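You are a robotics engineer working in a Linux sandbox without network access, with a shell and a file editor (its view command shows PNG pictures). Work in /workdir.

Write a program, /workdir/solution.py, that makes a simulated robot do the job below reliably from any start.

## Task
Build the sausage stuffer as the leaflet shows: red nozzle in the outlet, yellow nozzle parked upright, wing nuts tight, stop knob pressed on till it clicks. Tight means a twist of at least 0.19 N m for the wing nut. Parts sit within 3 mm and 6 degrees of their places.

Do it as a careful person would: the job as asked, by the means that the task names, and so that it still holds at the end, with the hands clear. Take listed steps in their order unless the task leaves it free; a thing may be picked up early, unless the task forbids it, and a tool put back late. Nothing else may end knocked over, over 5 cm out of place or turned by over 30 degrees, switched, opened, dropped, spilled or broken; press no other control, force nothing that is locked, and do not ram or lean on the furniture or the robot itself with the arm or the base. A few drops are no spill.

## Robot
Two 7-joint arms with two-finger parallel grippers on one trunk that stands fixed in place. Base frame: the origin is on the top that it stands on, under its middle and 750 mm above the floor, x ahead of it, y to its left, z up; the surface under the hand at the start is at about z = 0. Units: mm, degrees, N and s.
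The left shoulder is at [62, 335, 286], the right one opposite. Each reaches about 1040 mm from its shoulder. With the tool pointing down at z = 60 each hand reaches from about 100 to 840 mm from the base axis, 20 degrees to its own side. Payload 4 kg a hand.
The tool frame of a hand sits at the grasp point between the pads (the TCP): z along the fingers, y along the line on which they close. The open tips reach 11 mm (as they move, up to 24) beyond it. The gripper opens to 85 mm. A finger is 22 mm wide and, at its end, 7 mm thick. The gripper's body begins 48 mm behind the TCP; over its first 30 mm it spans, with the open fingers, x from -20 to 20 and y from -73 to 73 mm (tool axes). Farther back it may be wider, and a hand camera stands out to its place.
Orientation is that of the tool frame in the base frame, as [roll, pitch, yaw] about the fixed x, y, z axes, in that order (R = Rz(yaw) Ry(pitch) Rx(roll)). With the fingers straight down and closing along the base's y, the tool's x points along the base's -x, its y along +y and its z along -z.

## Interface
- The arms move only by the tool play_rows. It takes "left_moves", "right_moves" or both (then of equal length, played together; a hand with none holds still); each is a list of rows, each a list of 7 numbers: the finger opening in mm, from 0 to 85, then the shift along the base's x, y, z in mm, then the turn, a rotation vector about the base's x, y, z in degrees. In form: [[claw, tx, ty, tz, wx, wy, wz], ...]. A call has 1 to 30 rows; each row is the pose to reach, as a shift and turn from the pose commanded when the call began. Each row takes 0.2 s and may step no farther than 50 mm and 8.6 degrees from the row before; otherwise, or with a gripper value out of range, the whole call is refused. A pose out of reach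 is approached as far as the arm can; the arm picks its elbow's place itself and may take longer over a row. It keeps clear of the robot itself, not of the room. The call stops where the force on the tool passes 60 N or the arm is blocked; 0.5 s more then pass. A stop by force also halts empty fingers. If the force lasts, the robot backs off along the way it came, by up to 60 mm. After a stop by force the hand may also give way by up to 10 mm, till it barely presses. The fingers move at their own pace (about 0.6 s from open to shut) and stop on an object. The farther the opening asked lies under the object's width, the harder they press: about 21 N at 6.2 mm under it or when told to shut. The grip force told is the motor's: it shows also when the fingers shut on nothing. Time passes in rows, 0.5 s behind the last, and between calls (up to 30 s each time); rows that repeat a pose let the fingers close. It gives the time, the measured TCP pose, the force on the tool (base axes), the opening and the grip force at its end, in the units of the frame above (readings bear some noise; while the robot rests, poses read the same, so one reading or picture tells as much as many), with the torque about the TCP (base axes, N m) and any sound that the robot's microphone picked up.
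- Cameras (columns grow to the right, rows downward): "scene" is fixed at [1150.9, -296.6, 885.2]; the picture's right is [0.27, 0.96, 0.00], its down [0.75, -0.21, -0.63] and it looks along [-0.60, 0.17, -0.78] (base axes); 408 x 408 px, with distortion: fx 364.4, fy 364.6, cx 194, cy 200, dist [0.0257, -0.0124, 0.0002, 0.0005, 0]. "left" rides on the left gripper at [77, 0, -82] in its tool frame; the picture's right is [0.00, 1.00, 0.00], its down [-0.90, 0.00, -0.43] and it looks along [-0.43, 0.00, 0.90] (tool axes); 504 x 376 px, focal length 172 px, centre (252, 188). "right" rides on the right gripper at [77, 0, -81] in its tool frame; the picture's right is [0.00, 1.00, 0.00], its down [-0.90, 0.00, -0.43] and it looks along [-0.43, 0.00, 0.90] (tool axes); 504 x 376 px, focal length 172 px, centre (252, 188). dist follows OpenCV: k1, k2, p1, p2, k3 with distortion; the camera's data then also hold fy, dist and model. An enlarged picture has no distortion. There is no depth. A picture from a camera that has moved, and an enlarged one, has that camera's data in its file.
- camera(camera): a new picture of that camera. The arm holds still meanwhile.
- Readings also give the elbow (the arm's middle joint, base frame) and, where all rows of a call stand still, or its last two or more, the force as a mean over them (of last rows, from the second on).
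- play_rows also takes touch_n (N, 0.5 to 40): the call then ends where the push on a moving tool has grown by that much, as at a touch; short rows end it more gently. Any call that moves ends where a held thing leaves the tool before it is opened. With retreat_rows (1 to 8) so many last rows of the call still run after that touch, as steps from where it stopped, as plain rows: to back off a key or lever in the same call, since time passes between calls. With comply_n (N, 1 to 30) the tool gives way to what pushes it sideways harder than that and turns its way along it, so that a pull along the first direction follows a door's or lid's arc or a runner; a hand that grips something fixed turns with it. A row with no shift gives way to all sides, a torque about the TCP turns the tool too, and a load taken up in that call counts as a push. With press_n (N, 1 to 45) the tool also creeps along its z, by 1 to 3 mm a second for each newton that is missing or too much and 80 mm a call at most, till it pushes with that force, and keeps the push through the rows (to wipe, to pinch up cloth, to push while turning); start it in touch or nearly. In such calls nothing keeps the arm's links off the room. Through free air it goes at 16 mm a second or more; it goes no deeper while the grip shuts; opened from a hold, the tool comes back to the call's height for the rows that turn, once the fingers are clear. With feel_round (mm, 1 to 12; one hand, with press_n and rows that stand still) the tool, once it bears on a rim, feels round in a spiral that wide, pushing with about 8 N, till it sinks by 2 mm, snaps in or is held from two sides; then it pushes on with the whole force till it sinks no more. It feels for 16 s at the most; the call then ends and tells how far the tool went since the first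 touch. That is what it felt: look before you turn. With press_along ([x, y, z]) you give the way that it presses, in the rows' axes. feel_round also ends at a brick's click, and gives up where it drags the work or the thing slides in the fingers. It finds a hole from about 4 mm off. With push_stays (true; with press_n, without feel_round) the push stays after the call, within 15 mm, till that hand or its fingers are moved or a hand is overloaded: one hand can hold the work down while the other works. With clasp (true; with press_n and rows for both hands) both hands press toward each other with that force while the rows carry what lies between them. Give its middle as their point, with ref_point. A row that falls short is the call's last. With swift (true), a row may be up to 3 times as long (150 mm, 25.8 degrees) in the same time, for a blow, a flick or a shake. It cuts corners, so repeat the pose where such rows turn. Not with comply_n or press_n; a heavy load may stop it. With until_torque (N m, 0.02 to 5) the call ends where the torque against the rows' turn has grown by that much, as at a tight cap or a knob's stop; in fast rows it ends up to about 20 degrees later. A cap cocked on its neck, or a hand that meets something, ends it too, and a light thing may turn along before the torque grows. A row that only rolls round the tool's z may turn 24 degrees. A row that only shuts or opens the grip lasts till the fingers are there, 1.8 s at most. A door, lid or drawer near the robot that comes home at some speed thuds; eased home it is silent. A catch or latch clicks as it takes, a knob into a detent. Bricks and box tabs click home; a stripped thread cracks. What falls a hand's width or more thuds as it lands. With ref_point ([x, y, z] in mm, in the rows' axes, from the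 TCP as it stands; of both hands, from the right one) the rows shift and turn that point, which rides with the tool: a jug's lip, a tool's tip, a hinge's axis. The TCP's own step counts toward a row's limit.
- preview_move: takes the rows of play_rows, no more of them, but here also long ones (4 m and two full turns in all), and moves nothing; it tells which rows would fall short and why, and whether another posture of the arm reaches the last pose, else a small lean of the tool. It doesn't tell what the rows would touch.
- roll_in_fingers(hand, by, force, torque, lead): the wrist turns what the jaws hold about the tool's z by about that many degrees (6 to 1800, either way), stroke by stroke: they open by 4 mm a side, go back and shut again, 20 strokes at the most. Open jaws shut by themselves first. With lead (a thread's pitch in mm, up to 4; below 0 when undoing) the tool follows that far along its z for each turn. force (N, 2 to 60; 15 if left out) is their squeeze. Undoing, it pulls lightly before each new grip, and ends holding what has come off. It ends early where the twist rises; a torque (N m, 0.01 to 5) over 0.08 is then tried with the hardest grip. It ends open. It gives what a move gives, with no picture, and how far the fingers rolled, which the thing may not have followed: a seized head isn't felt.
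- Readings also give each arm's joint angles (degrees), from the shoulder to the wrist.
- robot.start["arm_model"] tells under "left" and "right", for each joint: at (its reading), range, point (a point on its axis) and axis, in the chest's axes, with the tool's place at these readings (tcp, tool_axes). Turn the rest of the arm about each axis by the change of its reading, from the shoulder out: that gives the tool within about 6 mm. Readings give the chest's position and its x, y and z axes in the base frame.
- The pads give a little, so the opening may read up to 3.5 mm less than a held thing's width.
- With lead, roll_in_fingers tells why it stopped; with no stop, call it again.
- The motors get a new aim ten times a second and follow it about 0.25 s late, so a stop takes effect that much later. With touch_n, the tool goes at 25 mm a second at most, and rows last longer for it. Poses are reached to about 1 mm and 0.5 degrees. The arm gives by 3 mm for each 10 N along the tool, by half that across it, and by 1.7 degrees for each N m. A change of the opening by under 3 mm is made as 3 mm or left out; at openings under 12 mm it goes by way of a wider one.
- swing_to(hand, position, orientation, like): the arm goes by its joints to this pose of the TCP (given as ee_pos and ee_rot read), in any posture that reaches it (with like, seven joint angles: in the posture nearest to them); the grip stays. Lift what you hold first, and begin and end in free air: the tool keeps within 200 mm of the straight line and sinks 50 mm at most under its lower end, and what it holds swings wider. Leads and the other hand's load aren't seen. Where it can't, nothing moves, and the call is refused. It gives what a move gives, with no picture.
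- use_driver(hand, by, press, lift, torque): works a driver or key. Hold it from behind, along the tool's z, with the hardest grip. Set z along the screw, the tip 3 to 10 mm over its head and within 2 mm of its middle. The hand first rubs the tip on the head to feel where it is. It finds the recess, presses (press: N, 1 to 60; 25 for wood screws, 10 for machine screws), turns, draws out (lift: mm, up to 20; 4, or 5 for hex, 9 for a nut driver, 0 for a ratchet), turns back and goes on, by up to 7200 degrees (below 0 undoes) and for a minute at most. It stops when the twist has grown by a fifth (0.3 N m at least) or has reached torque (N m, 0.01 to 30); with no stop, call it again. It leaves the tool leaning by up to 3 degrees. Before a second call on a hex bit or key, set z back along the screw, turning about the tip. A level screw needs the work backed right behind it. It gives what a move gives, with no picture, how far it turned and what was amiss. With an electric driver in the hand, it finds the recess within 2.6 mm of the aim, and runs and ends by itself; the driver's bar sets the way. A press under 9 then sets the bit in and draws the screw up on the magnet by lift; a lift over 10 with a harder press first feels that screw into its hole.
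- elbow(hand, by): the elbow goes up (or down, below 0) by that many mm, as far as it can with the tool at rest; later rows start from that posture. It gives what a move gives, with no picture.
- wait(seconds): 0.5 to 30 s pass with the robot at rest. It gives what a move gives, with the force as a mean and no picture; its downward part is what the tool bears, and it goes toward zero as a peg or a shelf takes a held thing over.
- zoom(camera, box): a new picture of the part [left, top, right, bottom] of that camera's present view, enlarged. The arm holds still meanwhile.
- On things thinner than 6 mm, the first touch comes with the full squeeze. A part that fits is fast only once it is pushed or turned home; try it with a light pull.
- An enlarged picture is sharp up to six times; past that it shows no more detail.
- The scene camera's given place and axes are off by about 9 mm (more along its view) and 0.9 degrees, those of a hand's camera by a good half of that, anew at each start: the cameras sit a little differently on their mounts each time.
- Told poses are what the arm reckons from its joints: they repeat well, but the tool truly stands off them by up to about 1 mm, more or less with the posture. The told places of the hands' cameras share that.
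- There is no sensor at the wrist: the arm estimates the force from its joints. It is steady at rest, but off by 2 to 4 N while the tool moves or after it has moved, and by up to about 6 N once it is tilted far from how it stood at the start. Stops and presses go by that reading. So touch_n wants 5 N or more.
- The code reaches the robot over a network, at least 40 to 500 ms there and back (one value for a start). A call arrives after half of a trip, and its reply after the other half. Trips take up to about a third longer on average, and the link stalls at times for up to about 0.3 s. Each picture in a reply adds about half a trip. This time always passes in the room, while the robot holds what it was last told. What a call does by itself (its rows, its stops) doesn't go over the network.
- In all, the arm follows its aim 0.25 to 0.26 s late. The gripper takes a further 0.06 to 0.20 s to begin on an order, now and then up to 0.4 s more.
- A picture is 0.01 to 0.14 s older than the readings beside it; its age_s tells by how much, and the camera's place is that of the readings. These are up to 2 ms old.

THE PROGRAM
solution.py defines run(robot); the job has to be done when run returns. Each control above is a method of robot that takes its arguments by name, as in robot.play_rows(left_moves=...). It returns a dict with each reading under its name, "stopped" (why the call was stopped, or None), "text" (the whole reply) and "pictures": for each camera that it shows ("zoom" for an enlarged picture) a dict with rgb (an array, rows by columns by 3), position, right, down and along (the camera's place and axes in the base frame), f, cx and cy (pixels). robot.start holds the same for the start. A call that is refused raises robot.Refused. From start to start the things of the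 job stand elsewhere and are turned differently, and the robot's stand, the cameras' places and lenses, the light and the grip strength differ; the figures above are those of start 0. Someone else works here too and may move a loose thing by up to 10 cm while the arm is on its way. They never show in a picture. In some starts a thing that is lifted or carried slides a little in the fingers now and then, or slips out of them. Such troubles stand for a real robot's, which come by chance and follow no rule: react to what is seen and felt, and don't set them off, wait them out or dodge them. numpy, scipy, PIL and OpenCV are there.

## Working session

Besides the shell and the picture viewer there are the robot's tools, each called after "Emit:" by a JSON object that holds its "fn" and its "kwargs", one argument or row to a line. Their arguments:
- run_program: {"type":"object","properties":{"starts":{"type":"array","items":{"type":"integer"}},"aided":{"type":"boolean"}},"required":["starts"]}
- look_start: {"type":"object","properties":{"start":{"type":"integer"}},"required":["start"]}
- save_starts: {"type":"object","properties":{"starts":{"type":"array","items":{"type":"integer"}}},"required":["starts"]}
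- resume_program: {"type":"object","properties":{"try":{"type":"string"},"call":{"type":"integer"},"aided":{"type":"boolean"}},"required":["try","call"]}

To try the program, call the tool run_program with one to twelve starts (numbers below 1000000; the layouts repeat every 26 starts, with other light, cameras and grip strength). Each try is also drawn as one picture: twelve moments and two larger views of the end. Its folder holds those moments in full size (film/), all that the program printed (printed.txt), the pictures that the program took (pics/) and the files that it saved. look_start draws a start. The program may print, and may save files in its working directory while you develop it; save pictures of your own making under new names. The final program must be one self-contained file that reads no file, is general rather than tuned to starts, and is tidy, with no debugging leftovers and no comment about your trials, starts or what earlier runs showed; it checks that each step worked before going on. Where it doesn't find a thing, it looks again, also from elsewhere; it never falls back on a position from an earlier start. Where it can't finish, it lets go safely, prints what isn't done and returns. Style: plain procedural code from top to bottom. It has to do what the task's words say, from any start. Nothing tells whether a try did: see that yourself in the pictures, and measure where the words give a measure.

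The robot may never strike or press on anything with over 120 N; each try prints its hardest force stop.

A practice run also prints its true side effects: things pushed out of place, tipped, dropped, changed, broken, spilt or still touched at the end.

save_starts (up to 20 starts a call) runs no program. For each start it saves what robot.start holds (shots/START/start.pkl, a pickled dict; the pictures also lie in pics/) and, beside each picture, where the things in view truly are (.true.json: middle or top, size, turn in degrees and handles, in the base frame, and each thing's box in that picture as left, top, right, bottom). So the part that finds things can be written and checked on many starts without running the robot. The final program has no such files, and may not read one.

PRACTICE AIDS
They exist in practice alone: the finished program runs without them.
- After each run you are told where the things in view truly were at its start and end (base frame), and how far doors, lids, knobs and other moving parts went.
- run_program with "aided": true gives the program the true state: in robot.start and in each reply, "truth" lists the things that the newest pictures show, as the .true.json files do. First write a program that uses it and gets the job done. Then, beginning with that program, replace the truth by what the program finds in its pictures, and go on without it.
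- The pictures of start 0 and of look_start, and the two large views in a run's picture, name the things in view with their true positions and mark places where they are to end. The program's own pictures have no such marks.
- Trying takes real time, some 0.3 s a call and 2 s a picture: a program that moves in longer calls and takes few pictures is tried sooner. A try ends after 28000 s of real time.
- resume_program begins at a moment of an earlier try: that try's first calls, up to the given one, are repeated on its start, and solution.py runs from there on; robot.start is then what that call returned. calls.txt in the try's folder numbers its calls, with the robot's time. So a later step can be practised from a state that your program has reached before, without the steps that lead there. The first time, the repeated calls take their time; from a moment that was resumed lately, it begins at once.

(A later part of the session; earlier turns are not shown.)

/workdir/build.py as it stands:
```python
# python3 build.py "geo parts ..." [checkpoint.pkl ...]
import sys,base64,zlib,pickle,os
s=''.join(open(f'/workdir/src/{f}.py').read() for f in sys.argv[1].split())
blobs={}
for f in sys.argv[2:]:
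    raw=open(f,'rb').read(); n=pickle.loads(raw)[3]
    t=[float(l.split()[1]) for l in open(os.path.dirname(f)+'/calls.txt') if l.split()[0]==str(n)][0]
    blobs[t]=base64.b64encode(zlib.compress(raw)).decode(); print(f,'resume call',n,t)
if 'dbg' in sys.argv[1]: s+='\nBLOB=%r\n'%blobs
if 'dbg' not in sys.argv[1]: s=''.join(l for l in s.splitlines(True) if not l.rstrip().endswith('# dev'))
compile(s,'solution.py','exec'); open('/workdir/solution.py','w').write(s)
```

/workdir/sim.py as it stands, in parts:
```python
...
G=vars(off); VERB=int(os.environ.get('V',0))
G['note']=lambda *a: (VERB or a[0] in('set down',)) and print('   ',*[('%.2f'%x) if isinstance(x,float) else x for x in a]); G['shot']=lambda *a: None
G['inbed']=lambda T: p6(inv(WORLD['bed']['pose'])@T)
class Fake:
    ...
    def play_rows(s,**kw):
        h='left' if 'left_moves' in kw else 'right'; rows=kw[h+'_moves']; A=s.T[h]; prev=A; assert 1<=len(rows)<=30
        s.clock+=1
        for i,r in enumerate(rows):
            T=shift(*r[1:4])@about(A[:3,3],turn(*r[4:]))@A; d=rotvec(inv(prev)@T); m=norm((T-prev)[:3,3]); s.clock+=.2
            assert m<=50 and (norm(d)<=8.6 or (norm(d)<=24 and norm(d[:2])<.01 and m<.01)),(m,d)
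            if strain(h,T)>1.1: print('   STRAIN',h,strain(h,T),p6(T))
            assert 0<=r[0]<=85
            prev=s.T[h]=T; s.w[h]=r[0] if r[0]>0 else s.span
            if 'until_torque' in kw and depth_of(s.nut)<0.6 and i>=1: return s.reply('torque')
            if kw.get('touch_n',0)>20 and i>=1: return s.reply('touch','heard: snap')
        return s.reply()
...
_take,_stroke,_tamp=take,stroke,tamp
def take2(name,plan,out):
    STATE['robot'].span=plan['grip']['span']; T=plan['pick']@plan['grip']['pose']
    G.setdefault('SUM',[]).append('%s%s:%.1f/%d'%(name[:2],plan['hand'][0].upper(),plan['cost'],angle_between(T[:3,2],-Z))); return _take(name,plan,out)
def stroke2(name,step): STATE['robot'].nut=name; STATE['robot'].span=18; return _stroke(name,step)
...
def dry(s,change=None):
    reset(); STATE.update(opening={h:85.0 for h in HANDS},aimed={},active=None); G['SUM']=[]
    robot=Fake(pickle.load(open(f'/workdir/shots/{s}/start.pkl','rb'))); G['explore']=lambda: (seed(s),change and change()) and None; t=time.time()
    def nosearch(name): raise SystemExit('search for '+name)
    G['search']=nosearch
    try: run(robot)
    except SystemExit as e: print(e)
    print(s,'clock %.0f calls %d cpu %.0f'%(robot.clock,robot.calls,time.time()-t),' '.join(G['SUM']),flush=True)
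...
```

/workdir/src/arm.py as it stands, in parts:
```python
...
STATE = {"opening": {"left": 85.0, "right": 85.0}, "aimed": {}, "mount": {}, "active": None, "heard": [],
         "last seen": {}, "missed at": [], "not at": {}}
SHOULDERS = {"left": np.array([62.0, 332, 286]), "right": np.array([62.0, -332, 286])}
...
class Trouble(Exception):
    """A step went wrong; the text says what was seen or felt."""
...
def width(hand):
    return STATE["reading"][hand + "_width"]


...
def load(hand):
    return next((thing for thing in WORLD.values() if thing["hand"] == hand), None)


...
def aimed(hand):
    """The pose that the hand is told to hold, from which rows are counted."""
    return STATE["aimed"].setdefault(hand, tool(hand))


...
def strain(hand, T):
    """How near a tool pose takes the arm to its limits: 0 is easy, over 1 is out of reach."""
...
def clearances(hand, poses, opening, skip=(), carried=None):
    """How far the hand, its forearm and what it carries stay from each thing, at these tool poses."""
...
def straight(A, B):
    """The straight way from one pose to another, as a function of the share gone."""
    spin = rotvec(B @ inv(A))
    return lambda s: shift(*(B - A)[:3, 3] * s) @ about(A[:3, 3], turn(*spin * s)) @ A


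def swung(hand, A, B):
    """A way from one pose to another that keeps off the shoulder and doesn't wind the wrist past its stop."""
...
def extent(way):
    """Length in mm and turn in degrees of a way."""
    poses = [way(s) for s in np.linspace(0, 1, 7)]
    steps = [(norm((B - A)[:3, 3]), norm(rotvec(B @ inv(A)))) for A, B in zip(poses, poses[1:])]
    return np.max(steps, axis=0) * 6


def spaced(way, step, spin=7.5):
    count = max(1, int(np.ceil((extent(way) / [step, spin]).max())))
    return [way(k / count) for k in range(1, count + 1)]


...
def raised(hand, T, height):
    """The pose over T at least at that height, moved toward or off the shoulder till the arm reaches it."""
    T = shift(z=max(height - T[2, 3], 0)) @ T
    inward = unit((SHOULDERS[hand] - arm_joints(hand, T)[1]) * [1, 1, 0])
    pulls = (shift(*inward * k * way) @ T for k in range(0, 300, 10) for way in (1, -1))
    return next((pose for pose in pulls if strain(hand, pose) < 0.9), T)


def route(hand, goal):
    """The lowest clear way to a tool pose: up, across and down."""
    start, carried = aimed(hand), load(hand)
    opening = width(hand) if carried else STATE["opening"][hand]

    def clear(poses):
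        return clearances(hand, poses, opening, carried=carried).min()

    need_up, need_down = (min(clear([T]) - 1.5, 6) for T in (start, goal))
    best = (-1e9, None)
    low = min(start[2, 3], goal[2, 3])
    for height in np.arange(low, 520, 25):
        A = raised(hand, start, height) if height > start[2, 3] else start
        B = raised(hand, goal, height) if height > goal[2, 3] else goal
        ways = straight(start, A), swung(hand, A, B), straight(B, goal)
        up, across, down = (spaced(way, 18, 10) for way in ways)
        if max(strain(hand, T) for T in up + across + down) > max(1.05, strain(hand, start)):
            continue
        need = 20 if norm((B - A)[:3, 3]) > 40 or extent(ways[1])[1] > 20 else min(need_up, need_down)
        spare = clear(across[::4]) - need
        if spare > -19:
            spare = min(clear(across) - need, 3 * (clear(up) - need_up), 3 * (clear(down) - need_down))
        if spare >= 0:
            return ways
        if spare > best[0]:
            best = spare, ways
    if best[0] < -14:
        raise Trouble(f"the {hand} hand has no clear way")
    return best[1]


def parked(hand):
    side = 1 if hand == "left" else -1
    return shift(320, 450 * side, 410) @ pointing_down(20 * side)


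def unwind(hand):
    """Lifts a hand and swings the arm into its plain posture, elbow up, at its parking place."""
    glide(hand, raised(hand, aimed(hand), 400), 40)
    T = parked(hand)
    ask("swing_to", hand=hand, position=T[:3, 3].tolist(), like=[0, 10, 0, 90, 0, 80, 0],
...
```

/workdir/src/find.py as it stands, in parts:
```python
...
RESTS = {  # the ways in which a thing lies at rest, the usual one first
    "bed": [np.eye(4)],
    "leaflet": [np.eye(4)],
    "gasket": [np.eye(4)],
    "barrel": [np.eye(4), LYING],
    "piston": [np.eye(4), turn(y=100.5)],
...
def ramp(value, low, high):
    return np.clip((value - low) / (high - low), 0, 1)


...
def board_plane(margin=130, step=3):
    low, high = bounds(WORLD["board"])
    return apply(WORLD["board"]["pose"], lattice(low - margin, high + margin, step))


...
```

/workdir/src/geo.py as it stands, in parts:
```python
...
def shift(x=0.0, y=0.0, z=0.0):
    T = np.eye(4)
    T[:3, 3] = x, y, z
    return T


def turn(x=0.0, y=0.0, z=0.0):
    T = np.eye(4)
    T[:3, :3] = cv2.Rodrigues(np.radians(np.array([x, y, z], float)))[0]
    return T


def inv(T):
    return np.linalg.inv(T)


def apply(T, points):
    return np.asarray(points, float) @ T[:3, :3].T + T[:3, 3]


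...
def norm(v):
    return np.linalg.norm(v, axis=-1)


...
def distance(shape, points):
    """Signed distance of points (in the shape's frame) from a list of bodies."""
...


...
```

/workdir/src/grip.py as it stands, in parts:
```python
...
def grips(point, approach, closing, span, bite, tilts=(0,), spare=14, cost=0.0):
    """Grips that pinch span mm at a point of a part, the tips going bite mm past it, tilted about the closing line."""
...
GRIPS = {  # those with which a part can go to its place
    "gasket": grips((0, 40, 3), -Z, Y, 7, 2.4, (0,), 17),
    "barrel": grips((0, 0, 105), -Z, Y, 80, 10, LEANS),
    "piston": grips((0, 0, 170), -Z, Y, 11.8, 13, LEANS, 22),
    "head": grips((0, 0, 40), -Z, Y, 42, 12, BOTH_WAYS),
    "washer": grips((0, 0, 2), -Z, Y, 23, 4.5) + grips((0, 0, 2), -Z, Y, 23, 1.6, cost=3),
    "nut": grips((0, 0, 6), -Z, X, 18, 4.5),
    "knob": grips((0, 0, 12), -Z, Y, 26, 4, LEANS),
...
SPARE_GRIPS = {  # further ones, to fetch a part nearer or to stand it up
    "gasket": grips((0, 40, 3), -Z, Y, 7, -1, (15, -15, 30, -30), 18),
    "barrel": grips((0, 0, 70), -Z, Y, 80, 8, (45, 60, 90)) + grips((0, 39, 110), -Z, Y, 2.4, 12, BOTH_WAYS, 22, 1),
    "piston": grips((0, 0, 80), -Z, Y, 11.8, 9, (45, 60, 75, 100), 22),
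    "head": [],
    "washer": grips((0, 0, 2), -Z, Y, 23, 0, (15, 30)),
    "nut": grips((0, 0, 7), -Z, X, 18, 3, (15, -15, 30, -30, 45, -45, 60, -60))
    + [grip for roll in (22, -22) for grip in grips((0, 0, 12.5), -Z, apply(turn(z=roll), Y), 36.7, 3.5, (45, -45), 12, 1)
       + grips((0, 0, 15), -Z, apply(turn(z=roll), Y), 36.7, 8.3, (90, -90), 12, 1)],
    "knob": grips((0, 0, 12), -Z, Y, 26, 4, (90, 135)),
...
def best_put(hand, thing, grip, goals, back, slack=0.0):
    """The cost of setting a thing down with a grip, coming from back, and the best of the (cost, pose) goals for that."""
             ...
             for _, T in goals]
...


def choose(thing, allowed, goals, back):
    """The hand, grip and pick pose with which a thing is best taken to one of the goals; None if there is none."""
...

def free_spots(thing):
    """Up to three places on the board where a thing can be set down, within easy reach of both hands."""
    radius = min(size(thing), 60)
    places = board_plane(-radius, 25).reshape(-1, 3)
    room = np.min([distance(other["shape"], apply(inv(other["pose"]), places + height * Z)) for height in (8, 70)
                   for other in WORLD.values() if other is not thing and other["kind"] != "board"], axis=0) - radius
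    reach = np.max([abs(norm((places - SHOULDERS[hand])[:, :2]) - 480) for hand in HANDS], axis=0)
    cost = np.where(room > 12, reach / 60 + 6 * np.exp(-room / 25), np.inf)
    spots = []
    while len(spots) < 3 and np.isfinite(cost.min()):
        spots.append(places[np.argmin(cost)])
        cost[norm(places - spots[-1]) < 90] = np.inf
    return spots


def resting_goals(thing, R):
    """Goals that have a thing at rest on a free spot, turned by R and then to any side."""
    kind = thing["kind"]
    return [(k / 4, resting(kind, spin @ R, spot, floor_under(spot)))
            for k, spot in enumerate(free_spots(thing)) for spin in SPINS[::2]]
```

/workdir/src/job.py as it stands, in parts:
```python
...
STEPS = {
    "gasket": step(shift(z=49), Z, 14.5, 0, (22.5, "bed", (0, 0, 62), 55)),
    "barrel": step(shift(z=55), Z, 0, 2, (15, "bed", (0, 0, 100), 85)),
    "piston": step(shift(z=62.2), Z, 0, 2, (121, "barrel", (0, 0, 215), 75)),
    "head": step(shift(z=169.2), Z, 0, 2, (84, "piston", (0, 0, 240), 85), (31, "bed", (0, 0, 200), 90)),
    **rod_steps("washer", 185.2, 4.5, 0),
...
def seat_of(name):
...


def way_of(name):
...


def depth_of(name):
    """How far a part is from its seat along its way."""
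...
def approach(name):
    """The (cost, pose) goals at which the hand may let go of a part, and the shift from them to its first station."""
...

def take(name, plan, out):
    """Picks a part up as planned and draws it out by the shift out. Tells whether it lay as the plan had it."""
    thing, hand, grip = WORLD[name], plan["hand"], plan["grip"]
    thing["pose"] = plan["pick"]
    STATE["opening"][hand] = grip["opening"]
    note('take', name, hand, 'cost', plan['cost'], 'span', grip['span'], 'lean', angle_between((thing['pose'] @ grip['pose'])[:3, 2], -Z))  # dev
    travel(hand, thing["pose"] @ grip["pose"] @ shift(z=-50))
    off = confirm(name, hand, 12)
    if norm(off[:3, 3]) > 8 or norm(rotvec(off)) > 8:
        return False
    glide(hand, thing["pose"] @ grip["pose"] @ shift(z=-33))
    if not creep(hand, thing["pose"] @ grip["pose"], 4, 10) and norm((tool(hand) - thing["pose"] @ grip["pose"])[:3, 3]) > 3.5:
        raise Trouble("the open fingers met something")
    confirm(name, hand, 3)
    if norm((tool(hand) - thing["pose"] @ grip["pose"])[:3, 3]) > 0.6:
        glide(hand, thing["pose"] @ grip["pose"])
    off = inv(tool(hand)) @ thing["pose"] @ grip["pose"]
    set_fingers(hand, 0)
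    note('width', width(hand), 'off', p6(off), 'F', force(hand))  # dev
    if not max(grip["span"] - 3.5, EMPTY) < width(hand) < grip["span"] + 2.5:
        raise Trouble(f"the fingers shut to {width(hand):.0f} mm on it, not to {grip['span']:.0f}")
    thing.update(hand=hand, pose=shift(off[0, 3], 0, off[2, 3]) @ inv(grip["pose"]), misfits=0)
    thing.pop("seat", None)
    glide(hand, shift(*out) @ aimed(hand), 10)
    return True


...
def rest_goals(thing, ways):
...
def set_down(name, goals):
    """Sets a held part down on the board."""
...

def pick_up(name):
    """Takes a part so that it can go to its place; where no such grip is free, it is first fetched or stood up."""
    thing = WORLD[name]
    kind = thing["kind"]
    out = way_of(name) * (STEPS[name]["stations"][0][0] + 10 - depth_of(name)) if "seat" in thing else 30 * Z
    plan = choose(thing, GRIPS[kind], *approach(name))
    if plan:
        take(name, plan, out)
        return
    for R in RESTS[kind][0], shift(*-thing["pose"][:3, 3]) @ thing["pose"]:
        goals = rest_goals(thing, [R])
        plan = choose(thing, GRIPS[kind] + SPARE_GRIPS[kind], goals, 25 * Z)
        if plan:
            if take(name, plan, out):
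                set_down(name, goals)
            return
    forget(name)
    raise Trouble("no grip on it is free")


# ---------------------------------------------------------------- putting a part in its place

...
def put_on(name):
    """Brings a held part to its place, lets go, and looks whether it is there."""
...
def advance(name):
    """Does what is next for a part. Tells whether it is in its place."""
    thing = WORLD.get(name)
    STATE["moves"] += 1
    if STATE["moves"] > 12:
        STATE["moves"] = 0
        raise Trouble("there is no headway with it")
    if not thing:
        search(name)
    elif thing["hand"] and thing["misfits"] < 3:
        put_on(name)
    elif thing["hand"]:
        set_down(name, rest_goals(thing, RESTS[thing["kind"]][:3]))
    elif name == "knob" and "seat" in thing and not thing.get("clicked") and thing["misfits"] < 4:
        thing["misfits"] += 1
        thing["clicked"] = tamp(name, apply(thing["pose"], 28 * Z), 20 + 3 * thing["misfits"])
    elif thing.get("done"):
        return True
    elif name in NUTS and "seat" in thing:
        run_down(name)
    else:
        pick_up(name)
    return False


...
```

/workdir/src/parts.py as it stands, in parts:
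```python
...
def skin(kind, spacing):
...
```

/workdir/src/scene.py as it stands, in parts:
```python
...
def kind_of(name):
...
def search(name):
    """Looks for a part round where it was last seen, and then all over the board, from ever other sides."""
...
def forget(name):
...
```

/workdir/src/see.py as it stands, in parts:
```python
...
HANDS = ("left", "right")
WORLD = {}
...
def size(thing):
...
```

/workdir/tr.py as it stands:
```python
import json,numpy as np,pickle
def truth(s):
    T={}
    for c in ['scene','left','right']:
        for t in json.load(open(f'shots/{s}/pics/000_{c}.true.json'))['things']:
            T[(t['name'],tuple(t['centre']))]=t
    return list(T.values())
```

```bash
cd /workdir && python3 - <<'E'
p='src/arm.py'; s=open(p).read()
old=s[s.index('def route(hand'):s.index('def parked')]
new='''def route(hand, goal):
    """The lowest clear way to a tool pose: up, across and down, with a step aside at either end if need be."""
    start, carried = aimed(hand), load(hand)
    opening = width(hand) if carried else STATE["opening"][hand]

    def clear(poses):
        return clearances(hand, poses, opening, carried=carried).min()

    def open_above(T, need):
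        """A pose near T from which the way up is clear."""
        steps = [np.zeros(3)] + [-T[:3, 2] * back for back in (60, 130, 220)]
        steps += [apply(turn(z=side), [reach, 0, 10]) for reach in (25, 55, 90) for side in range(0, 360, 45)]
        best = (-1e9, T)
        for pose in (shift(*step) @ T for step in steps):
            if best[0] < need and strain(hand, pose) <= max(1, strain(hand, T)):
                poses = spaced(straight(T, pose), 12) + spaced(straight(pose, raised(hand, pose, 290)), 18)
                best = max(best, (clear(poses), pose), key=lambda option: option[0])
        return best[1]

    need_up, need_down = (min(clear([T]) - 1.5, 6) for T in (start, goal))
    best = (-1e9, None)
    for aside in (False, True):
        first, last = (open_above(start, need_up), open_above(goal, need_down)) if aside else (start, goal)
        for height in np.arange(min(first[2, 3], last[2, 3]), 520, 25):
            A, B = (raised(hand, T, height) if height > T[2, 3] else T for T in (first, last))
            ways = straight(start, first), straight(first, A), swung(hand, A, B), straight(B, last), straight(last, goal)
            leave, up, across, down, enter = (spaced(way, 18, 10) for way in ways)
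            if max(strain(hand, T) for T in up + across + down) > max(1.05, strain(hand, start)):
                continue
            need = 20 if norm((B - A)[:3, 3]) > 40 or extent(ways[2])[1] > 20 else min(need_up, need_down)
            spare = clear(across[::4]) - need
            if spare > -19:
                ends = 3 * min(clear(leave + up) - need_up, clear(down + enter) - need_down)
                spare = min(clear(across) - need, ends)
            if spare >= 0:
                return ways
            if spare > best[0]:
                best = spare, ways
    if best[0] < -14:
        raise Trouble(f"the {hand} hand has no clear way")
    return best[1]


'''
s=s.replace(old,new); open(p,'w').write(s)

p='src/grip.py'; s=open(p).read()
s=s.replace('''"nut": grips((0, 0, 6), -Z, X, 18, 4.5),''','''"nut": grips((0, 0, 6), -Z, X, 18, 4.5, (0,), 14) + grips((0, 0, 6), -Z, X, 18, 4.5, (0,), 7, 1),''')
s=s.replace('''    "nut": grips((0, 0, 7), -Z, X, 18, 3, (15, -15, 30, -30, 45, -45, 60, -60))
''','''    "nut": grips((0, 0, 7), -Z, X, 18, 3, (15, -15, 30, -30, 45, -45, 60, -60))
    + [grip for y in (14, -14) for grip in grips((0, y, 17), -Z, X, 4, 3, (0, 20, -20, 40, -40, 60, -60), 12, 1)]
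''')
old=s[s.index('def free_spots'):s.index('def resting_goals')]
new='''def free_spots(thing):
    """Up to three places on the board where a thing can be set down: within easy reach, and off the stuffer's own ways."""
    radius = min(size(thing), 60)
    places = board_plane(-radius, 25).reshape(-1, 3)
    room = np.min([distance(other["shape"], apply(inv(other["pose"]), places + height * Z)) for height in (8, 70)
                   for other in WORLD.values() if other is not thing and other["kind"] != "board"], axis=0) - radius
    reach = np.max([abs(norm((places - SHOULDERS[hand])[:, :2]) - 480) for hand in HANDS], axis=0)
    u, v, _ = apply(inv(WORLD["bed"]["pose"]), places).T
    lane = ramp(np.hypot(u - np.clip(u, -60, 200), v), 150, 90)
    cost = np.where(room > 12, reach / 60 + 6 * np.exp(-room / 25) + 6 * lane, np.inf)
    spots = []
    while len(spots) < 3 and np.isfinite(cost.min()):
        spots.append(places[np.argmin(cost)])
        cost[norm(places - spots[-1]) < 90] = np.inf
    return spots


'''
s=s.replace(old,new); open(p,'w').write(s)

p='src/job.py'; s=open(p).read()
old=s[s.index('def pick_up'):s.index('# ---------------------------------------------------------------- putting a part')]
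new='''def way_out(name):
    """The shift that frees a part from its holder or from the stuffer."""
    return way_of(name) * (STEPS[name]["stations"][0][0] + 10 - depth_of(name)) if "seat" in WORLD[name] else 30 * Z


def fetch(name):
    """Moves a part to a free spot; if it can be done, it is stood up on the way."""
    thing = WORLD[name]
    kind = thing["kind"]
    for R in RESTS[kind][0], shift(*-thing["pose"][:3, 3]) @ thing["pose"]:
        goals = rest_goals(thing, [R])
        plan = choose(thing, GRIPS[kind] + SPARE_GRIPS[kind], goals, 25 * Z)
        if plan:
            if take(name, plan):
                set_down(name, goals)
            return
    forget(name)
    raise Trouble(f"no grip on the {kind} is free")


def in_the_way(name):
    """The loose part, if any, that leaves this one or the hand that holds it no room at its place."""
    thing, (goals, back) = WORLD[name], approach(name)
    ends = [apply(shift(*(back + 22 * way_of(name)) * share) @ seat_of(name), skin(thing["kind"], 6)[0]) for share in (0, 0.5, 1)]
    gaps = [(distance(other["shape"], apply(inv(other["pose"]), np.concatenate(ends))).min(), key)
            for key, other in WORLD.items() if key in STEPS and key != name and "seat" not in other]
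    gap, nearest = min(gaps, default=(1e9, None))
    if gap < 8 or (gap < 90 and not any(best_put(hand, thing, grip, goals, back) for grip in GRIPS[thing["kind"]] for hand in HANDS)):
        return nearest
    return None


def pick_up(name):
    """Takes a part so that it can go to its place. Where it can't, room is made first, or the part is fetched."""
    other = in_the_way(name)
    plan = None if other else choose(WORLD[name], GRIPS[kind_of(name)], *approach(name))
    if plan:
        take(name, plan)
    else:
        fetch(other or name)


'''
s=s.replace(old,new)
s=s.replace('''def take(name, plan, out):
    """Picks a part up as planned and draws it out by the shift out. Tells whether it lay as the plan had it."""''','''def take(name, plan):
    """Picks a part up as planned. Tells whether it lay as the plan had it."""''')
s=s.replace('''    thing.update(hand=hand, pose=shift(off[0, 3], 0, off[2, 3]) @ inv(grip["pose"]), misfits=0)''','''    out = way_out(name)
    thing.update(hand=hand, pose=shift(off[0, 3], 0, off[2, 3]) @ inv(grip["pose"]), misfits=0)''')
s=s.replace('''    if not thing:
        search(name)
    elif thing["hand"] and thing["misfits"] < 3:
        put_on(name)
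    elif thing["hand"]:
        set_down(name, rest_goals(thing, RESTS[thing["kind"]][:3]))
''','''    held = next((key for key in WORLD if WORLD[key]["hand"]), None)
    if held == name and thing["misfits"] < 3:
        put_on(name)
    elif held:
        set_down(held, rest_goals(WORLD[held], RESTS[kind_of(held)][:3]))
    elif not thing or STATE["last seen"]:
        search(next(iter(STATE["last seen"]), name))
''')
open(p,'w').write(s)
p='sim.py'; s=open(p).read()
s=s.replace('def take2(name,plan,out)','def take2(name,plan)').replace('_take(name,plan,out)','_take(name,plan)').replace("STATE.update(opening={h:85.0 for h in HANDS},aimed={},active=None)","STATE.update({'last seen':{}},opening={h:85.0 for h in HANDS},aimed={},active=None)")
s=s.replace("if strain(h,T)>1.1:","if strain(h,T)>1.1 and s.clock>15:").replace("(VERB or a[0] in('set down',))","VERB")
open(p,'w').write(s)
E
cat > dry.sh <<'E'
#!/bin/bash
export OMP_NUM_THREADS=1 OPENBLAS_NUM_THREADS=1; cd /workdir
a=("$@"); [ $# = 0 ] && a=($(seq 0 25)); n=$(( (${#a[@]}+1)/2 ))
python3 sim.py "${a[@]:0:n}" > /tmp/d1.txt 2>&1 & python3 sim.py "${a[@]:n}" > /tmp/d2.txt 2>&1; wait
cat /tmp/d1.txt /tmp/d2.txt | uniq | cut -c1-230
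E
chmod +x dry.sh; ./dry.sh 0 1 2 6 8 10 12 13 16 17 22 24 25 19
```

```text
0 clock 762 calls 226 cpu 31 gaR:3.5/0 baR:1.4/0 piR:2.8/14 heR:0.8/0 waR:2.6/0 waR:2.6/0 nuL:4.6/19 nuR:3.8/0 nuR:2.9/0 nuR:3.5/0 knR:2.4/14 crR:7.8/0 reR:1.2/0 foR:2.2/14 yeR:0.9/0
1 clock 698 calls 208 cpu 25 gaR:3.9/0 baR:1.4/0 piR:0.3/0 heR:0.8/0 waR:2.7/0 waR:2.6/0 nuR:2.7/0 nuR:4.0/0 knR:1.9/0 crR:8.0/0 reR:1.5/14 foR:2.2/14 yeR:1.4/14
nut 2: no grip on the nut is free
search for nut 2
2 clock 354 calls 106 cpu 17 gaR:4.1/0 baR:1.4/0 piR:0.3/0 heR:0.8/0 waR:2.9/0 waR:2.7/0 nuL:3.1/0 nuL:3.5/0
6 clock 777 calls 231 cpu 35 gaR:4.2/0 baR:1.4/0 piR:0.3/0 heR:0.8/0 waR:2.9/0 waR:2.7/0 nuR:4.1/19 nuR:3.6/0 nuL:5.2/19 nuR:3.7/0 knL:2.7/14 crR:9.0/14 reR:1.3/0 foR:2.2/14 yeL:1.5/0
8 clock 724 calls 216 cpu 24 gaR:4.0/0 baR:1.4/0 piR:0.3/0 heR:0.8/0 waR:2.9/0 waR:2.6/0 nuR:2.7/0 nuR:3.0/0 knL:2.9/14 crR:9.0/14 yeR:0.4/0 reR:1.3/0 foR:2.2/14 yeR:0.9/0
10 clock 754 calls 224 cpu 30 gaR:4.3/0 baR:1.4/0 piR:0.5/0 heR:0.8/0 waL:3.1/0 waL:2.6/0 nuL:3.9/19 nuL:3.8/0 nuL:3.7/0 nuL:3.6/0 knR:1.5/0 crL:8.5/14 reR:1.8/14 foR:3.4/14 yeL:1.2/0
12 clock 758 calls 223 cpu 30 gaR:4.1/0 baR:1.4/0 piR:0.5/0 heR:0.8/0 waL:3.1/0 waL:2.6/0 nuL:5.0/37 nuL:3.5/0 nuR:4.6/19 nuL:3.8/0 knL:1.4/0 crL:8.2/14 reR:1.8/14 foR:3.2/14 yeR:3.1/29
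13 clock 747 calls 224 cpu 30 gaR:4.2/0 baR:1.4/0 piR:0.5/0 heR:0.8/0 waR:2.6/0 waR:2.6/0 nuR:3.1/0 nuR:3.8/0 nuL:3.5/12 nuR:4.1/0 knR:3.0/14 crR:7.3/0 reR:1.1/0 foR:2.2/14 yeR:0.9/0
nut 2: no grip on the nut is free
search for nut 2
16 clock 327 calls 96 cpu 10 gaR:4.5/0 baR:1.4/0 piR:0.7/0 heR:0.8/0 waR:2.9/0 waR:2.6/0 nuL:3.8/0
17 clock 761 calls 231 cpu 31 gaR:3.8/0 baR:1.4/0 piR:0.3/0 heR:0.8/0 waR:2.6/0 waR:2.6/0 nuL:5.3/19 nuL:3.7/0 nuL:2.6/0 nuL:3.6/0 knR:1.5/0 crR:7.8/0 reR:1.1/0 foR:2.2/14 yeR:0.7/0
22 clock 733 calls 220 cpu 29 gaR:3.4/0 baR:1.4/0 piR:1.7/14 heR:0.8/0 waR:2.6/0 waR:2.6/0 nuR:5.7/19 nuR:3.5/0 nuR:2.7/0 knR:1.3/0 crR:7.2/0 reR:1.1/0 foR:2.3/14 yeR:0.9/0
24 clock 701 calls 207 cpu 24 gaR:4.1/0 baR:1.4/0 piR:1.3/14 heR:0.9/0 waR:2.6/0 waR:2.6/0 nuR:2.8/0 nuR:3.5/0 nuR:2.9/0 knR:2.6/14 crR:7.8/0 reR:1.2/0 foR:2.2/14 yeR:0.9/0
25 clock 729 calls 221 cpu 29 gaR:4.0/0 baR:1.4/0 piR:0.3/0 heR:0.8/0 waR:2.9/0 waR:2.6/0 nuR:3.1/0 nuR:4.0/19 nuR:3.5/0 knR:1.4/0 crR:8.7/14 reR:1.4/0 foR:2.2/14 yeR:0.9/0
19 clock 732 calls 218 cpu 23 gaR:3.9/0 baR:2.6/14 piR:0.3/0 heR:0.8/0 waR:2.7/0 waR:2.6/0 nuL:5.1/0 nuL:3.1/0 nuL:3.5/0 knR:1.5/0 crR:8.0/0 reR:1.5/14 foR:2.2/14 yeR:0.7/0
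```

```bash
cd /workdir && python3 build.py "geo parts see find arm grip scene job dbg"
```

```text
(no output)
```

Emit:
{"fn": "run_program", "kwargs": {
  "starts": [124,107,109,113,118,104,112,117]
}}

```text
start 124: the program ran to its end; ended at 1634 s after 600 calls; force stops 0; side effects: none; picture: runs/019_start124/film.png
truly, at the start (base frame, mm): barrel gasket middle [755.0, -295.0, 23.0], turned 135.0 degrees; stuffer barrel middle [656.0, -227.0, 72.0], turned 168.0 degrees; stuffer piston middle [661.0, -371.0, 104.0], turned 135.0 degrees; gear head middle [166.0, 153.0, 38.0], turned -153.0 degrees; thick washer middle [668.0, -32.0, 22.0], turned 135.0 degrees; thick washer middle [629.0, 7.0, 22.0], turned 135.0 degrees; stuffer crank middle [732.0, -137.0, 25.0], turned 135.0 degrees; wide nozzle middle [338.0, 278.0, 34.0], turned 169.0 degrees; thin nozzle middle [292.0, 64.0, 70.0], turned 17.0 degrees; nozzle fork middle [503.0, 133.0, 47.0], turned 135.0 degrees; wing nut middle [539.0, 83.0, 23.0], turned 36.0 degrees; wing nut middle [318.0, 122.0, 23.0], turned 131.0 degrees; stop knob middle [506.0, -247.0, 26.0], turned -13.0 degrees; sausage stuffer leaflet middle [438.0, -396.0, 133.0], turned 133.0 degrees; stuffer bed middle [445.0, -49.0, 113.0], turned 135.0 degrees; stuffer board middle [484.0, -25.0, 16.0], turned 135.0 degrees
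truly, at the end (base frame, mm): barrel gasket middle [460.0, -64.0, 65.0], turned -140.0 degrees; stuffer barrel middle [460.0, -63.0, 128.0], turned -97.0 degrees; stuffer piston middle [459.0, -63.0, 167.0], turned 88.0 degrees; gear head middle [474.0, -78.0, 208.0], turned 135.0 degrees; thick washer middle [412.0, -109.0, 200.0], turned -115.0 degrees; thick washer middle [506.0, -16.0, 200.0], turned 106.0 degrees; stuffer crank middle [533.0, -136.0, 180.0], turned 134.0 degrees; wide nozzle middle [338.0, 278.0, 34.0], turned -147.0 degrees; thin nozzle middle [292.0, 64.0, 70.0], turned 17.0 degrees; nozzle fork middle [502.0, 135.0, 47.0], turned 135.0 degrees; wing nut middle [506.0, -16.0, 212.0], turned -3.0 degrees; wing nut middle [413.0, -110.0, 212.0], turned -178.0 degrees; stop knob middle [459.0, -63.0, 261.0], turned 34.0 degrees; sausage stuffer leaflet middle [438.0, -396.0, 133.0], turned 133.0 degrees
263 head: it slipped out of the fingers
334 head: it slipped out of the fingers
1052 crank: it sits 4.5 mm and 2 degrees off its place
1059 crank: no grip on the crank is free
1219 crank: it is not where it was seen
1265 crank: it is not where it was seen
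1443 crank: it is not where it was seen
1571 crank: the right hand fell short of its aim
1600 crank: the right hand fell short of its aim
1629 crank: the right hand fell short of its aim
1631 Stopped: gave up on the crank. Not done: crank, red nozzle, fork, yellow nozzle.
end 1634

start 107: the program ran to its end; ended at 685 s after 276 calls; force stops 0; side effects: none; picture: runs/019_start107/film.png
truly, at the start (base frame, mm): barrel gasket middle [755.0, -224.0, 23.0], turned 135.0 degrees; stuffer barrel middle [590.0, -116.0, 72.0], turned -167.0 degrees; stuffer piston middle [635.0, -260.0, 104.0], turned -167.0 degrees; gear head middle [241.0, 158.0, 38.0], turned 84.0 degrees; thick washer middle [668.0, 39.0, 22.0], turned 135.0 degrees; thick washer middle [629.0, 78.0, 22.0], turned 135.0 degrees; stuffer crank middle [732.0, -66.0, 25.0], turned 135.0 degrees; wide nozzle middle [338.0, 348.0, 34.0], turned 169.0 degrees; thin nozzle middle [503.0, 147.0, 70.0], turned 86.0 degrees; nozzle fork middle [503.0, 204.0, 47.0], turned 135.0 degrees; wing nut middle [667.0, -172.0, 23.0], turned -1.0 degrees; wing nut middle [344.0, 247.0, 23.0], turned -62.0 degrees; stop knob middle [824.0, -130.0, 26.0], turned -128.0 degrees; sausage stuffer leaflet middle [446.0, -333.0, 133.0], turned 138.0 degrees; stuffer bed middle [445.0, 22.0, 113.0], turned 135.0 degrees; stuffer board middle [484.0, 46.0, 16.0], turned 135.0 degrees
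truly, at the end (base frame, mm): barrel gasket middle [459.0, 9.0, 65.0], turned -127.0 degrees; stuffer barrel middle [459.0, 9.0, 128.0], turned 87.0 degrees; stuffer piston middle [459.0, 9.0, 167.0], turned 121.0 degrees; gear head middle [474.0, -6.0, 208.0], turned 135.0 degrees; thick washer middle [413.0, -38.0, 200.0], turned -147.0 degrees; thick washer middle [506.0, 54.0, 200.0], turned -15.0 degrees; stuffer crank middle [732.0, -66.0, 25.0], turned 135.0 degrees; wide nozzle middle [338.0, 349.0, 34.0], turned -136.0 degrees; thin nozzle middle [503.0, 147.0, 70.0], turned 86.0 degrees; nozzle fork middle [502.0, 205.0, 47.0], turned 135.0 degrees; wing nut middle [506.0, 55.0, 213.0], turned -140.0 degrees; wing nut middle [413.0, -38.0, 214.0], turned 38.0 degrees; stop knob middle [824.0, -130.0, 26.0], turned -128.0 degrees; stuffer bed middle [445.0, 23.0, 113.0], turned 135.0 degrees; stuffer board middle [484.0, 47.0, 16.0], turned 135.0 degrees; sausage stuffer leaflet middle [446.0, -333.0, 133.0], turned 138.0 degrees
676 tightening: it does not show on its rod
682 tightening: it does not show on its rod
keep_at("tightening", lambda: tighten() or True, 3)
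    ~~~~~~~^^^^^^^^^^^^^^^^^^^^^^^^^^^^^^^^^^^^^^^^^^^^
  File "solution.py", line 1965, in keep_at
    while not action():
              ~~~~~~^^
  File "solution.py", line 2025, in <lambda>
    keep_at("tightening", lambda: tighten() or True, 3)
                                  ~~~~~~~^^
  File "solution.py", line 1936, in tighten
    advance, held_up = stroke(name, 6)
                       ~~~~~~^^^^^^^^^
  File "solution.py", line 1898, in stroke
    nut, hand = WORLD[name], reach_nut(name)
                ~~~~~^^^^^^
KeyError: 'nut 2'

end 684

start 109: the program ran to its end; ended at 650 s after 273 calls; force stops 0; side effects: ww stuffer nut1 is still touched; picture: runs/019_start109/film.png
truly, at the start (base frame, mm): barrel gasket middle [755.0, -365.0, 23.0], turned 135.0 degrees; stuffer barrel middle [734.0, -498.0, 68.0], turned -60.0 degrees; stuffer piston middle [832.0, -290.0, 104.0], turned -135.0 degrees; gear head middle [155.0, 71.0, 38.0], turned 120.0 degrees; thick washer middle [668.0, -102.0, 22.0], turned 135.0 degrees; thick washer middle [629.0, -63.0, 22.0], turned 135.0 degrees; stuffer crank middle [732.0, -208.0, 25.0], turned 135.0 degrees; wide nozzle middle [338.0, 207.0, 34.0], turned 169.0 degrees; thin nozzle middle [624.0, -157.0, 70.0], turned -71.0 degrees; nozzle fork middle [503.0, 63.0, 47.0], turned 135.0 degrees; wing nut middle [331.0, 103.0, 23.0], turned 163.0 degrees; wing nut middle [245.0, -57.0, 23.0], turned 170.0 degrees; stop knob middle [474.0, -257.0, 26.0], turned -107.0 degrees; sausage stuffer leaflet middle [461.0, -468.0, 133.0], turned 135.0 degrees; stuffer bed middle [445.0, -119.0, 113.0], turned 135.0 degrees; stuffer board middle [484.0, -95.0, 16.0], turned 135.0 degrees
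truly, at the end (base frame, mm): barrel gasket middle [462.0, -137.0, 65.0], turned -136.0 degrees; stuffer barrel middle [461.0, -136.0, 128.0], turned 18.0 degrees; stuffer piston middle [461.0, -136.0, 167.0], turned -68.0 degrees; gear head middle [477.0, -150.0, 208.0], turned 137.0 degrees; thick washer middle [417.0, -185.0, 200.0], turned 70.0 degrees; thick washer middle [507.0, -88.0, 200.0], turned -133.0 degrees; stuffer crank middle [732.0, -208.0, 25.0], turned 135.0 degrees; wide nozzle middle [338.0, 207.0, 34.0], turned -136.0 degrees; thin nozzle middle [624.0, -157.0, 70.0], turned -71.0 degrees; nozzle fork middle [504.0, 62.0, 47.0], turned 135.0 degrees; wing nut middle [507.0, -88.0, 214.0], turned -151.0 degrees; wing nut middle [417.0, -185.0, 213.0], turned 124.0 degrees; stop knob middle [474.0, -257.0, 26.0], turned -107.0 degrees; stuffer bed middle [446.0, -122.0, 113.0], turned 137.0 degrees; stuffer board middle [485.0, -95.0, 16.0], turned 135.0 degrees; sausage stuffer leaflet middle [461.0, -468.0, 133.0], turned 135.0 degrees
631 tightening: it does not show on its rod
keep_at("tightening", lambda: tighten() or True, 3)
    ~~~~~~~^^^^^^^^^^^^^^^^^^^^^^^^^^^^^^^^^^^^^^^^^^^^
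  File "solution.py", line 1965, in keep_at
    while not action():
              ~~~~~~^^
  File "solution.py", line 2025, in <lambda>
    keep_at("tightening", lambda: tighten() or True, 3)
                                  ~~~~~~~^^
  File "solution.py", line 1936, in tighten
    advance, held_up = stroke(name, 6)
                       ~~~~~~^^^^^^^^^
  File "solution.py", line 1898, in stroke
    nut, hand = WORLD[name], reach_nut(name)
                ~~~~~^^^^^^
KeyError: 'nut 1'

end 650

start 113: the program ran to its end; ended at 1266 s after 584 calls; force stops 0; side effects: none; picture: runs/019_start113/film.png
truly, at the start (base frame, mm): barrel gasket middle [754.0, -295.0, 23.0], turned 135.0 degrees; stuffer barrel middle [547.0, -167.0, 72.0], turned 117.0 degrees; stuffer piston middle [668.0, -227.0, 104.0], turned 145.0 degrees; gear head middle [204.0, 160.0, 38.0], turned -47.0 degrees; thick washer middle [668.0, -32.0, 22.0], turned 135.0 degrees; thick washer middle [629.0, 7.0, 22.0], turned 135.0 degrees; stuffer crank middle [732.0, -137.0, 25.0], turned 135.0 degrees; wide nozzle middle [338.0, 278.0, 34.0], turned 169.0 degrees; thin nozzle middle [260.0, 40.0, 70.0], turned 66.0 degrees; nozzle fork middle [503.0, 133.0, 47.0], turned 135.0 degrees; wing nut middle [363.0, 45.0, 23.0], turned 126.0 degrees; wing nut middle [395.0, 208.0, 23.0], turned 123.0 degrees; stop knob middle [805.0, -237.0, 26.0], turned 175.0 degrees; stuffer bed middle [445.0, -49.0, 113.0], turned 135.0 degrees; stuffer board middle [484.0, -25.0, 16.0], turned 135.0 degrees; sausage stuffer leaflet middle [427.0, -398.0, 133.0], turned 134.0 degrees
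truly, at the end (base frame, mm): barrel gasket middle [461.0, -64.0, 65.0], turned -136.0 degrees; stuffer barrel middle [459.0, -63.0, 128.0], turned 160.0 degrees; stuffer piston middle [458.0, -63.0, 167.0], turned 74.0 degrees; gear head middle [473.0, -78.0, 208.0], turned 134.0 degrees; thick washer middle [413.0, -109.0, 200.0], turned -130.0 degrees; thick washer middle [507.0, -16.0, 200.0], turned 65.0 degrees; stuffer crank middle [532.0, -137.0, 180.0], turned 134.0 degrees; wide nozzle middle [338.0, 278.0, 34.0], turned -137.0 degrees; thin nozzle middle [260.0, 40.0, 70.0], turned 66.0 degrees; nozzle fork middle [502.0, 134.0, 47.0], turned 135.0 degrees; wing nut middle [413.0, -110.0, 212.0], turned 172.0 degrees; wing nut middle [506.0, -16.0, 212.0], turned -154.0 degrees; stop knob middle [458.0, -63.0, 261.0], turned 105.0 degrees; sausage stuffer leaflet middle [427.0, -398.0, 133.0], turned 134.0 degrees
789 crank: it sits 5.0 mm and 3 degrees off its place
796 crank: no grip on the crank is free
947 crank: it is nowhere to be seen
1059 crank: no grip on the crank is free
1197 crank: the right hand fell short of its aim
1219 crank: the right hand fell short of its aim
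1240 crank: the right hand fell short of its aim
1261 crank: the right hand fell short of its aim
1262 Stopped: gave up on the crank. Not done: crank, red nozzle, fork, yellow nozzle.
end 1266

start 118: the program ran to its end; ended at 357 s after 164 calls; force stops 0; side effects: none; picture: runs/019_start118/film.png
truly, at the start (base frame, mm): barrel gasket middle [755.0, -224.0, 23.0], turned 135.0 degrees; stuffer barrel middle [594.0, -114.0, 72.0], turned -28.0 degrees; stuffer piston middle [661.0, -300.0, 104.0], turned 135.0 degrees; gear head middle [128.0, 172.0, 38.0], turned 41.0 degrees; thick washer middle [668.0, 39.0, 22.0], turned 135.0 degrees; thick washer middle [629.0, 78.0, 22.0], turned 135.0 degrees; stuffer crank middle [732.0, -66.0, 25.0], turned 135.0 degrees; wide nozzle middle [338.0, 348.0, 34.0], turned 169.0 degrees; thin nozzle middle [477.0, 312.0, 58.0], turned 55.0 degrees; nozzle fork middle [503.0, 204.0, 47.0], turned 135.0 degrees; wing nut middle [629.0, 4.0, 23.0], turned 88.0 degrees; wing nut middle [298.0, 148.0, 23.0], turned 3.0 degrees; stop knob middle [606.0, 188.0, 14.0], turned -140.0 degrees; sausage stuffer leaflet middle [454.0, -331.0, 133.0], turned 140.0 degrees; stuffer bed middle [445.0, 22.0, 113.0], turned 135.0 degrees; stuffer board middle [484.0, 46.0, 16.0], turned 135.0 degrees
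truly, at the end (base frame, mm): barrel gasket middle [460.0, 7.0, 65.0], turned -124.0 degrees; stuffer barrel middle [461.0, 8.0, 128.0], turned 112.0 degrees; stuffer piston middle [460.0, 8.0, 167.0], turned 24.0 degrees; gear head middle [128.0, 172.0, 38.0], turned 41.0 degrees; thick washer middle [668.0, 39.0, 22.0], turned 135.0 degrees; thick washer middle [629.0, 78.0, 22.0], turned 135.0 degrees; stuffer crank middle [732.0, -66.0, 25.0], turned 135.0 degrees; wide nozzle middle [338.0, 348.0, 34.0], turned 169.0 degrees; thin nozzle middle [477.0, 312.0, 58.0], turned 55.0 degrees; nozzle fork middle [503.0, 204.0, 47.0], turned 135.0 degrees; wing nut middle [629.0, 4.0, 23.0], turned 88.0 degrees; wing nut middle [298.0, 148.0, 23.0], turned 3.0 degrees; stop knob middle [606.0, 188.0, 14.0], turned -140.0 degrees; stuffer bed middle [445.0, 22.0, 113.0], turned 135.0 degrees; stuffer board middle [484.0, 46.0, 16.0], turned 135.0 degrees; sausage stuffer leaflet middle [454.0, -331.0, 133.0], turned 140.0 degrees
166 barrel: it is not where it was seen
300 head: the right hand fell short of its aim
306 head: the right hand fell short of its aim
312 head: the right hand fell short of its aim
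317 head: the right hand fell short of its aim
323 head: the right hand fell short of its aim
328 head: the right hand fell short of its aim
333 head: the right hand fell short of its aim
339 head: the right hand fell short of its aim
340 Stopped: gave up on the head. Not done: head, washer 1, washer 2, nut 1, nut 2, tightening, knob, crank, red nozzle, fork, yellow nozzle.
345 last move: the right hand fell short of its aim
350 last move: the right hand fell short of its aim
355 last move: the right hand fell short of its aim
357 The hands are not clear: gave up on the last move.
end 357

start 104: the program ran to its end; ended at 929 s after 453 calls; force stops 0; side effects: none; picture: runs/019_start104/film.png
truly, at the start (base frame, mm): barrel gasket middle [755.0, -365.0, 23.0], turned 135.0 degrees; stuffer barrel middle [608.0, -308.0, 72.0], turned 51.0 degrees; stuffer piston middle [827.0, -258.0, 104.0], turned -54.0 degrees; gear head middle [201.0, 127.0, 38.0], turned -64.0 degrees; thick washer middle [668.0, -102.0, 22.0], turned 135.0 degrees; thick washer middle [629.0, -63.0, 22.0], turned 135.0 degrees; stuffer crank middle [732.0, -208.0, 25.0], turned 135.0 degrees; wide nozzle middle [338.0, 207.0, 34.0], turned 169.0 degrees; thin nozzle middle [383.0, 125.0, 70.0], turned 131.0 degrees; nozzle fork middle [503.0, 63.0, 47.0], turned 135.0 degrees; wing nut middle [524.0, 41.0, 23.0], turned 111.0 degrees; wing nut middle [560.0, 105.0, 11.0], turned 77.0 degrees; stop knob middle [530.0, -28.0, 26.0], turned -12.0 degrees; sausage stuffer leaflet middle [431.0, -487.0, 133.0], turned 133.0 degrees; stuffer bed middle [445.0, -119.0, 113.0], turned 135.0 degrees; stuffer board middle [484.0, -95.0, 16.0], turned 135.0 degrees
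truly, at the end (base frame, mm): barrel gasket middle [459.0, -123.0, 65.0], turned 152.0 degrees; stuffer barrel middle [460.0, -123.0, 128.0], turned -132.0 degrees; stuffer piston middle [460.0, -124.0, 167.0], turned -101.0 degrees; gear head middle [475.0, -136.0, 208.0], turned 140.0 degrees; thick washer middle [417.0, -175.0, 200.0], turned 73.0 degrees; thick washer middle [502.0, -72.0, 200.0], turned 81.0 degrees; stuffer crank middle [732.0, -208.0, 25.0], turned 135.0 degrees; wide nozzle middle [338.0, 207.0, 34.0], turned -142.0 degrees; thin nozzle middle [383.0, 125.0, 70.0], turned 131.0 degrees; nozzle fork middle [502.0, 64.0, 47.0], turned 135.0 degrees; wing nut middle [417.0, -174.0, 214.0], turned 28.0 degrees; wing nut middle [501.0, -73.0, 216.0], turned -151.0 degrees; stop knob middle [530.0, -28.0, 26.0], turned -12.0 degrees; sausage stuffer leaflet middle [431.0, -487.0, 133.0], turned 133.0 degrees
111 gasket: it slipped out of the fingers
201 piston: it slipped out of the fingers
670 nut 2: it does not show on its rod
682 nut 2: no grip on the nut is free
727 nut 2: it is not where it was seen
848 nut 2: the right hand fell short of its aim
874 nut 2: the right hand fell short of its aim
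899 nut 2: the right hand fell short of its aim
924 nut 2: the right hand fell short of its aim
925 nut 2: there is no headway with it
926 Stopped: gave up on the nut 2. Not done: nut 2, tightening, knob, crank, red nozzle, fork, yellow nozzle.
end 929

start 112: the program ran to its end; ended at 292 s after 161 calls; force stops 0; side effects: none; picture: runs/019_start112/film.png
truly, at the start (base frame, mm): barrel gasket middle [755.0, -295.0, 23.0], turned 135.0 degrees; stuffer barrel middle [598.0, -158.0, 72.0], turned -47.0 degrees; stuffer piston middle [661.0, -371.0, 104.0], turned 135.0 degrees; gear head middle [261.0, 139.0, 38.0], turned 108.0 degrees; thick washer middle [668.0, -32.0, 22.0], turned 135.0 degrees; thick washer middle [629.0, 7.0, 22.0], turned 135.0 degrees; stuffer crank middle [732.0, -137.0, 25.0], turned 135.0 degrees; wide nozzle middle [338.0, 278.0, 34.0], turned 169.0 degrees; thin nozzle middle [368.0, 63.0, 70.0], turned 117.0 degrees; nozzle fork middle [503.0, 133.0, 47.0], turned 135.0 degrees; wing nut middle [674.0, -232.0, 23.0], turned 70.0 degrees; wing nut middle [281.0, -54.0, 23.0], turned 24.0 degrees; stop knob middle [544.0, 17.0, 26.0], turned -25.0 degrees; sausage stuffer leaflet middle [468.0, -394.0, 133.0], turned 136.0 degrees; stuffer bed middle [445.0, -49.0, 113.0], turned 135.0 degrees; stuffer board middle [484.0, -25.0, 16.0], turned 135.0 degrees
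truly, at the end (base frame, mm): barrel gasket middle [460.0, -63.0, 65.0], turned 80.0 degrees; stuffer barrel middle [460.0, -63.0, 128.0], turned -148.0 degrees; stuffer piston middle [460.0, -63.0, 167.0], turned -32.0 degrees; gear head middle [261.0, 139.0, 38.0], turned 108.0 degrees; thick washer middle [668.0, -32.0, 22.0], turned 135.0 degrees; thick washer middle [629.0, 7.0, 22.0], turned 135.0 degrees; stuffer crank middle [732.0, -137.0, 25.0], turned 135.0 degrees; wide nozzle middle [338.0, 278.0, 34.0], turned 169.0 degrees; thin nozzle middle [368.0, 63.0, 70.0], turned 117.0 degrees; nozzle fork middle [503.0, 133.0, 47.0], turned 135.0 degrees; wing nut middle [674.0, -232.0, 23.0], turned 70.0 degrees; wing nut middle [281.0, -54.0, 23.0], turned 24.0 degrees; stop knob middle [544.0, 17.0, 26.0], turned -25.0 degrees; stuffer bed middle [445.0, -49.0, 113.0], turned 135.0 degrees; stuffer board middle [484.0, -25.0, 16.0], turned 135.0 degrees; sausage stuffer leaflet middle [468.0, -394.0, 133.0], turned 136.0 degrees
141 barrel: it is not where it was seen
245 head: the right hand fell short of its aim
249 head: the right hand fell short of its aim
253 head: the right hand fell short of its aim
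258 head: the right hand fell short of its aim
262 head: the right hand fell short of its aim
267 head: the right hand fell short of its aim
271 head: the right hand fell short of its aim
276 head: the right hand fell short of its aim
277 Stopped: gave up on the head. Not done: head, washer 1, washer 2, nut 1, nut 2, tightening, knob, crank, red nozzle, fork, yellow nozzle.
281 last move: the right hand fell short of its aim
286 last move: the right hand fell short of its aim
291 last move: the right hand fell short of its aim
292 The hands are not clear: gave up on the last move.
end 292

start 117: the program ran to its end; ended at 1376 s after 675 calls; force stops 0; side effects: none; picture: runs/019_start117/film.png
truly, at the start (base frame, mm): barrel gasket middle [755.0, -436.0, 23.0], turned 135.0 degrees; stuffer barrel middle [646.0, -366.0, 72.0], turned 9.0 degrees; stuffer piston middle [661.0, -512.0, 104.0], turned 135.0 degrees; gear head middle [266.0, -13.0, 38.0], turned 0.0 degrees; thick washer middle [668.0, -173.0, 22.0], turned 135.0 degrees; thick washer middle [629.0, -134.0, 22.0], turned 135.0 degrees; stuffer crank middle [732.0, -279.0, 25.0], turned 135.0 degrees; wide nozzle middle [338.0, 136.0, 34.0], turned 169.0 degrees; thin nozzle middle [520.0, -44.0, 70.0], turned 52.0 degrees; nozzle fork middle [503.0, -8.0, 47.0], turned 135.0 degrees; wing nut middle [474.0, 113.0, 11.0], turned 52.0 degrees; wing nut middle [237.0, -177.0, 12.0], turned -89.0 degrees; stop knob middle [543.0, -273.0, 26.0], turned 148.0 degrees; stuffer bed middle [445.0, -190.0, 113.0], turned 135.0 degrees; sausage stuffer leaflet middle [417.0, -532.0, 133.0], turned 134.0 degrees; stuffer board middle [484.0, -166.0, 16.0], turned 135.0 degrees
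truly, at the end (base frame, mm): barrel gasket middle [460.0, -205.0, 65.0], turned -129.0 degrees; stuffer barrel middle [459.0, -204.0, 128.0], turned 109.0 degrees; stuffer piston middle [459.0, -205.0, 167.0], turned 51.0 degrees; gear head middle [474.0, -218.0, 208.0], turned 135.0 degrees; thick washer middle [412.0, -250.0, 200.0], turned 74.0 degrees; thick washer middle [506.0, -157.0, 200.0], turned 62.0 degrees; stuffer crank middle [532.0, -275.0, 180.0], turned 135.0 degrees; wide nozzle middle [338.0, 136.0, 34.0], turned -137.0 degrees; thin nozzle middle [520.0, -44.0, 70.0], turned 52.0 degrees; nozzle fork middle [502.0, -7.0, 47.0], turned 135.0 degrees; wing nut middle [506.0, -158.0, 212.0], turned 112.0 degrees; wing nut middle [413.0, -251.0, 212.0], turned -154.0 degrees; stop knob middle [459.0, -204.0, 261.0], turned 164.0 degrees; sausage stuffer leaflet middle [417.0, -532.0, 133.0], turned 134.0 degrees
835 crank: it sits 3.1 mm and 2 degrees off its place
841 crank: no grip on the crank is free
969 crank: it is nowhere to be seen
1065 crank: no grip on the crank is free
1247 crank: it is nowhere to be seen
1340 crank: the right hand fell short of its aim
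1356 crank: the right hand fell short of its aim
1372 crank: the right hand fell short of its aim
1373 Stopped: gave up on the crank. Not done: crank, red nozzle, fork, yellow nozzle.
end 1376
```

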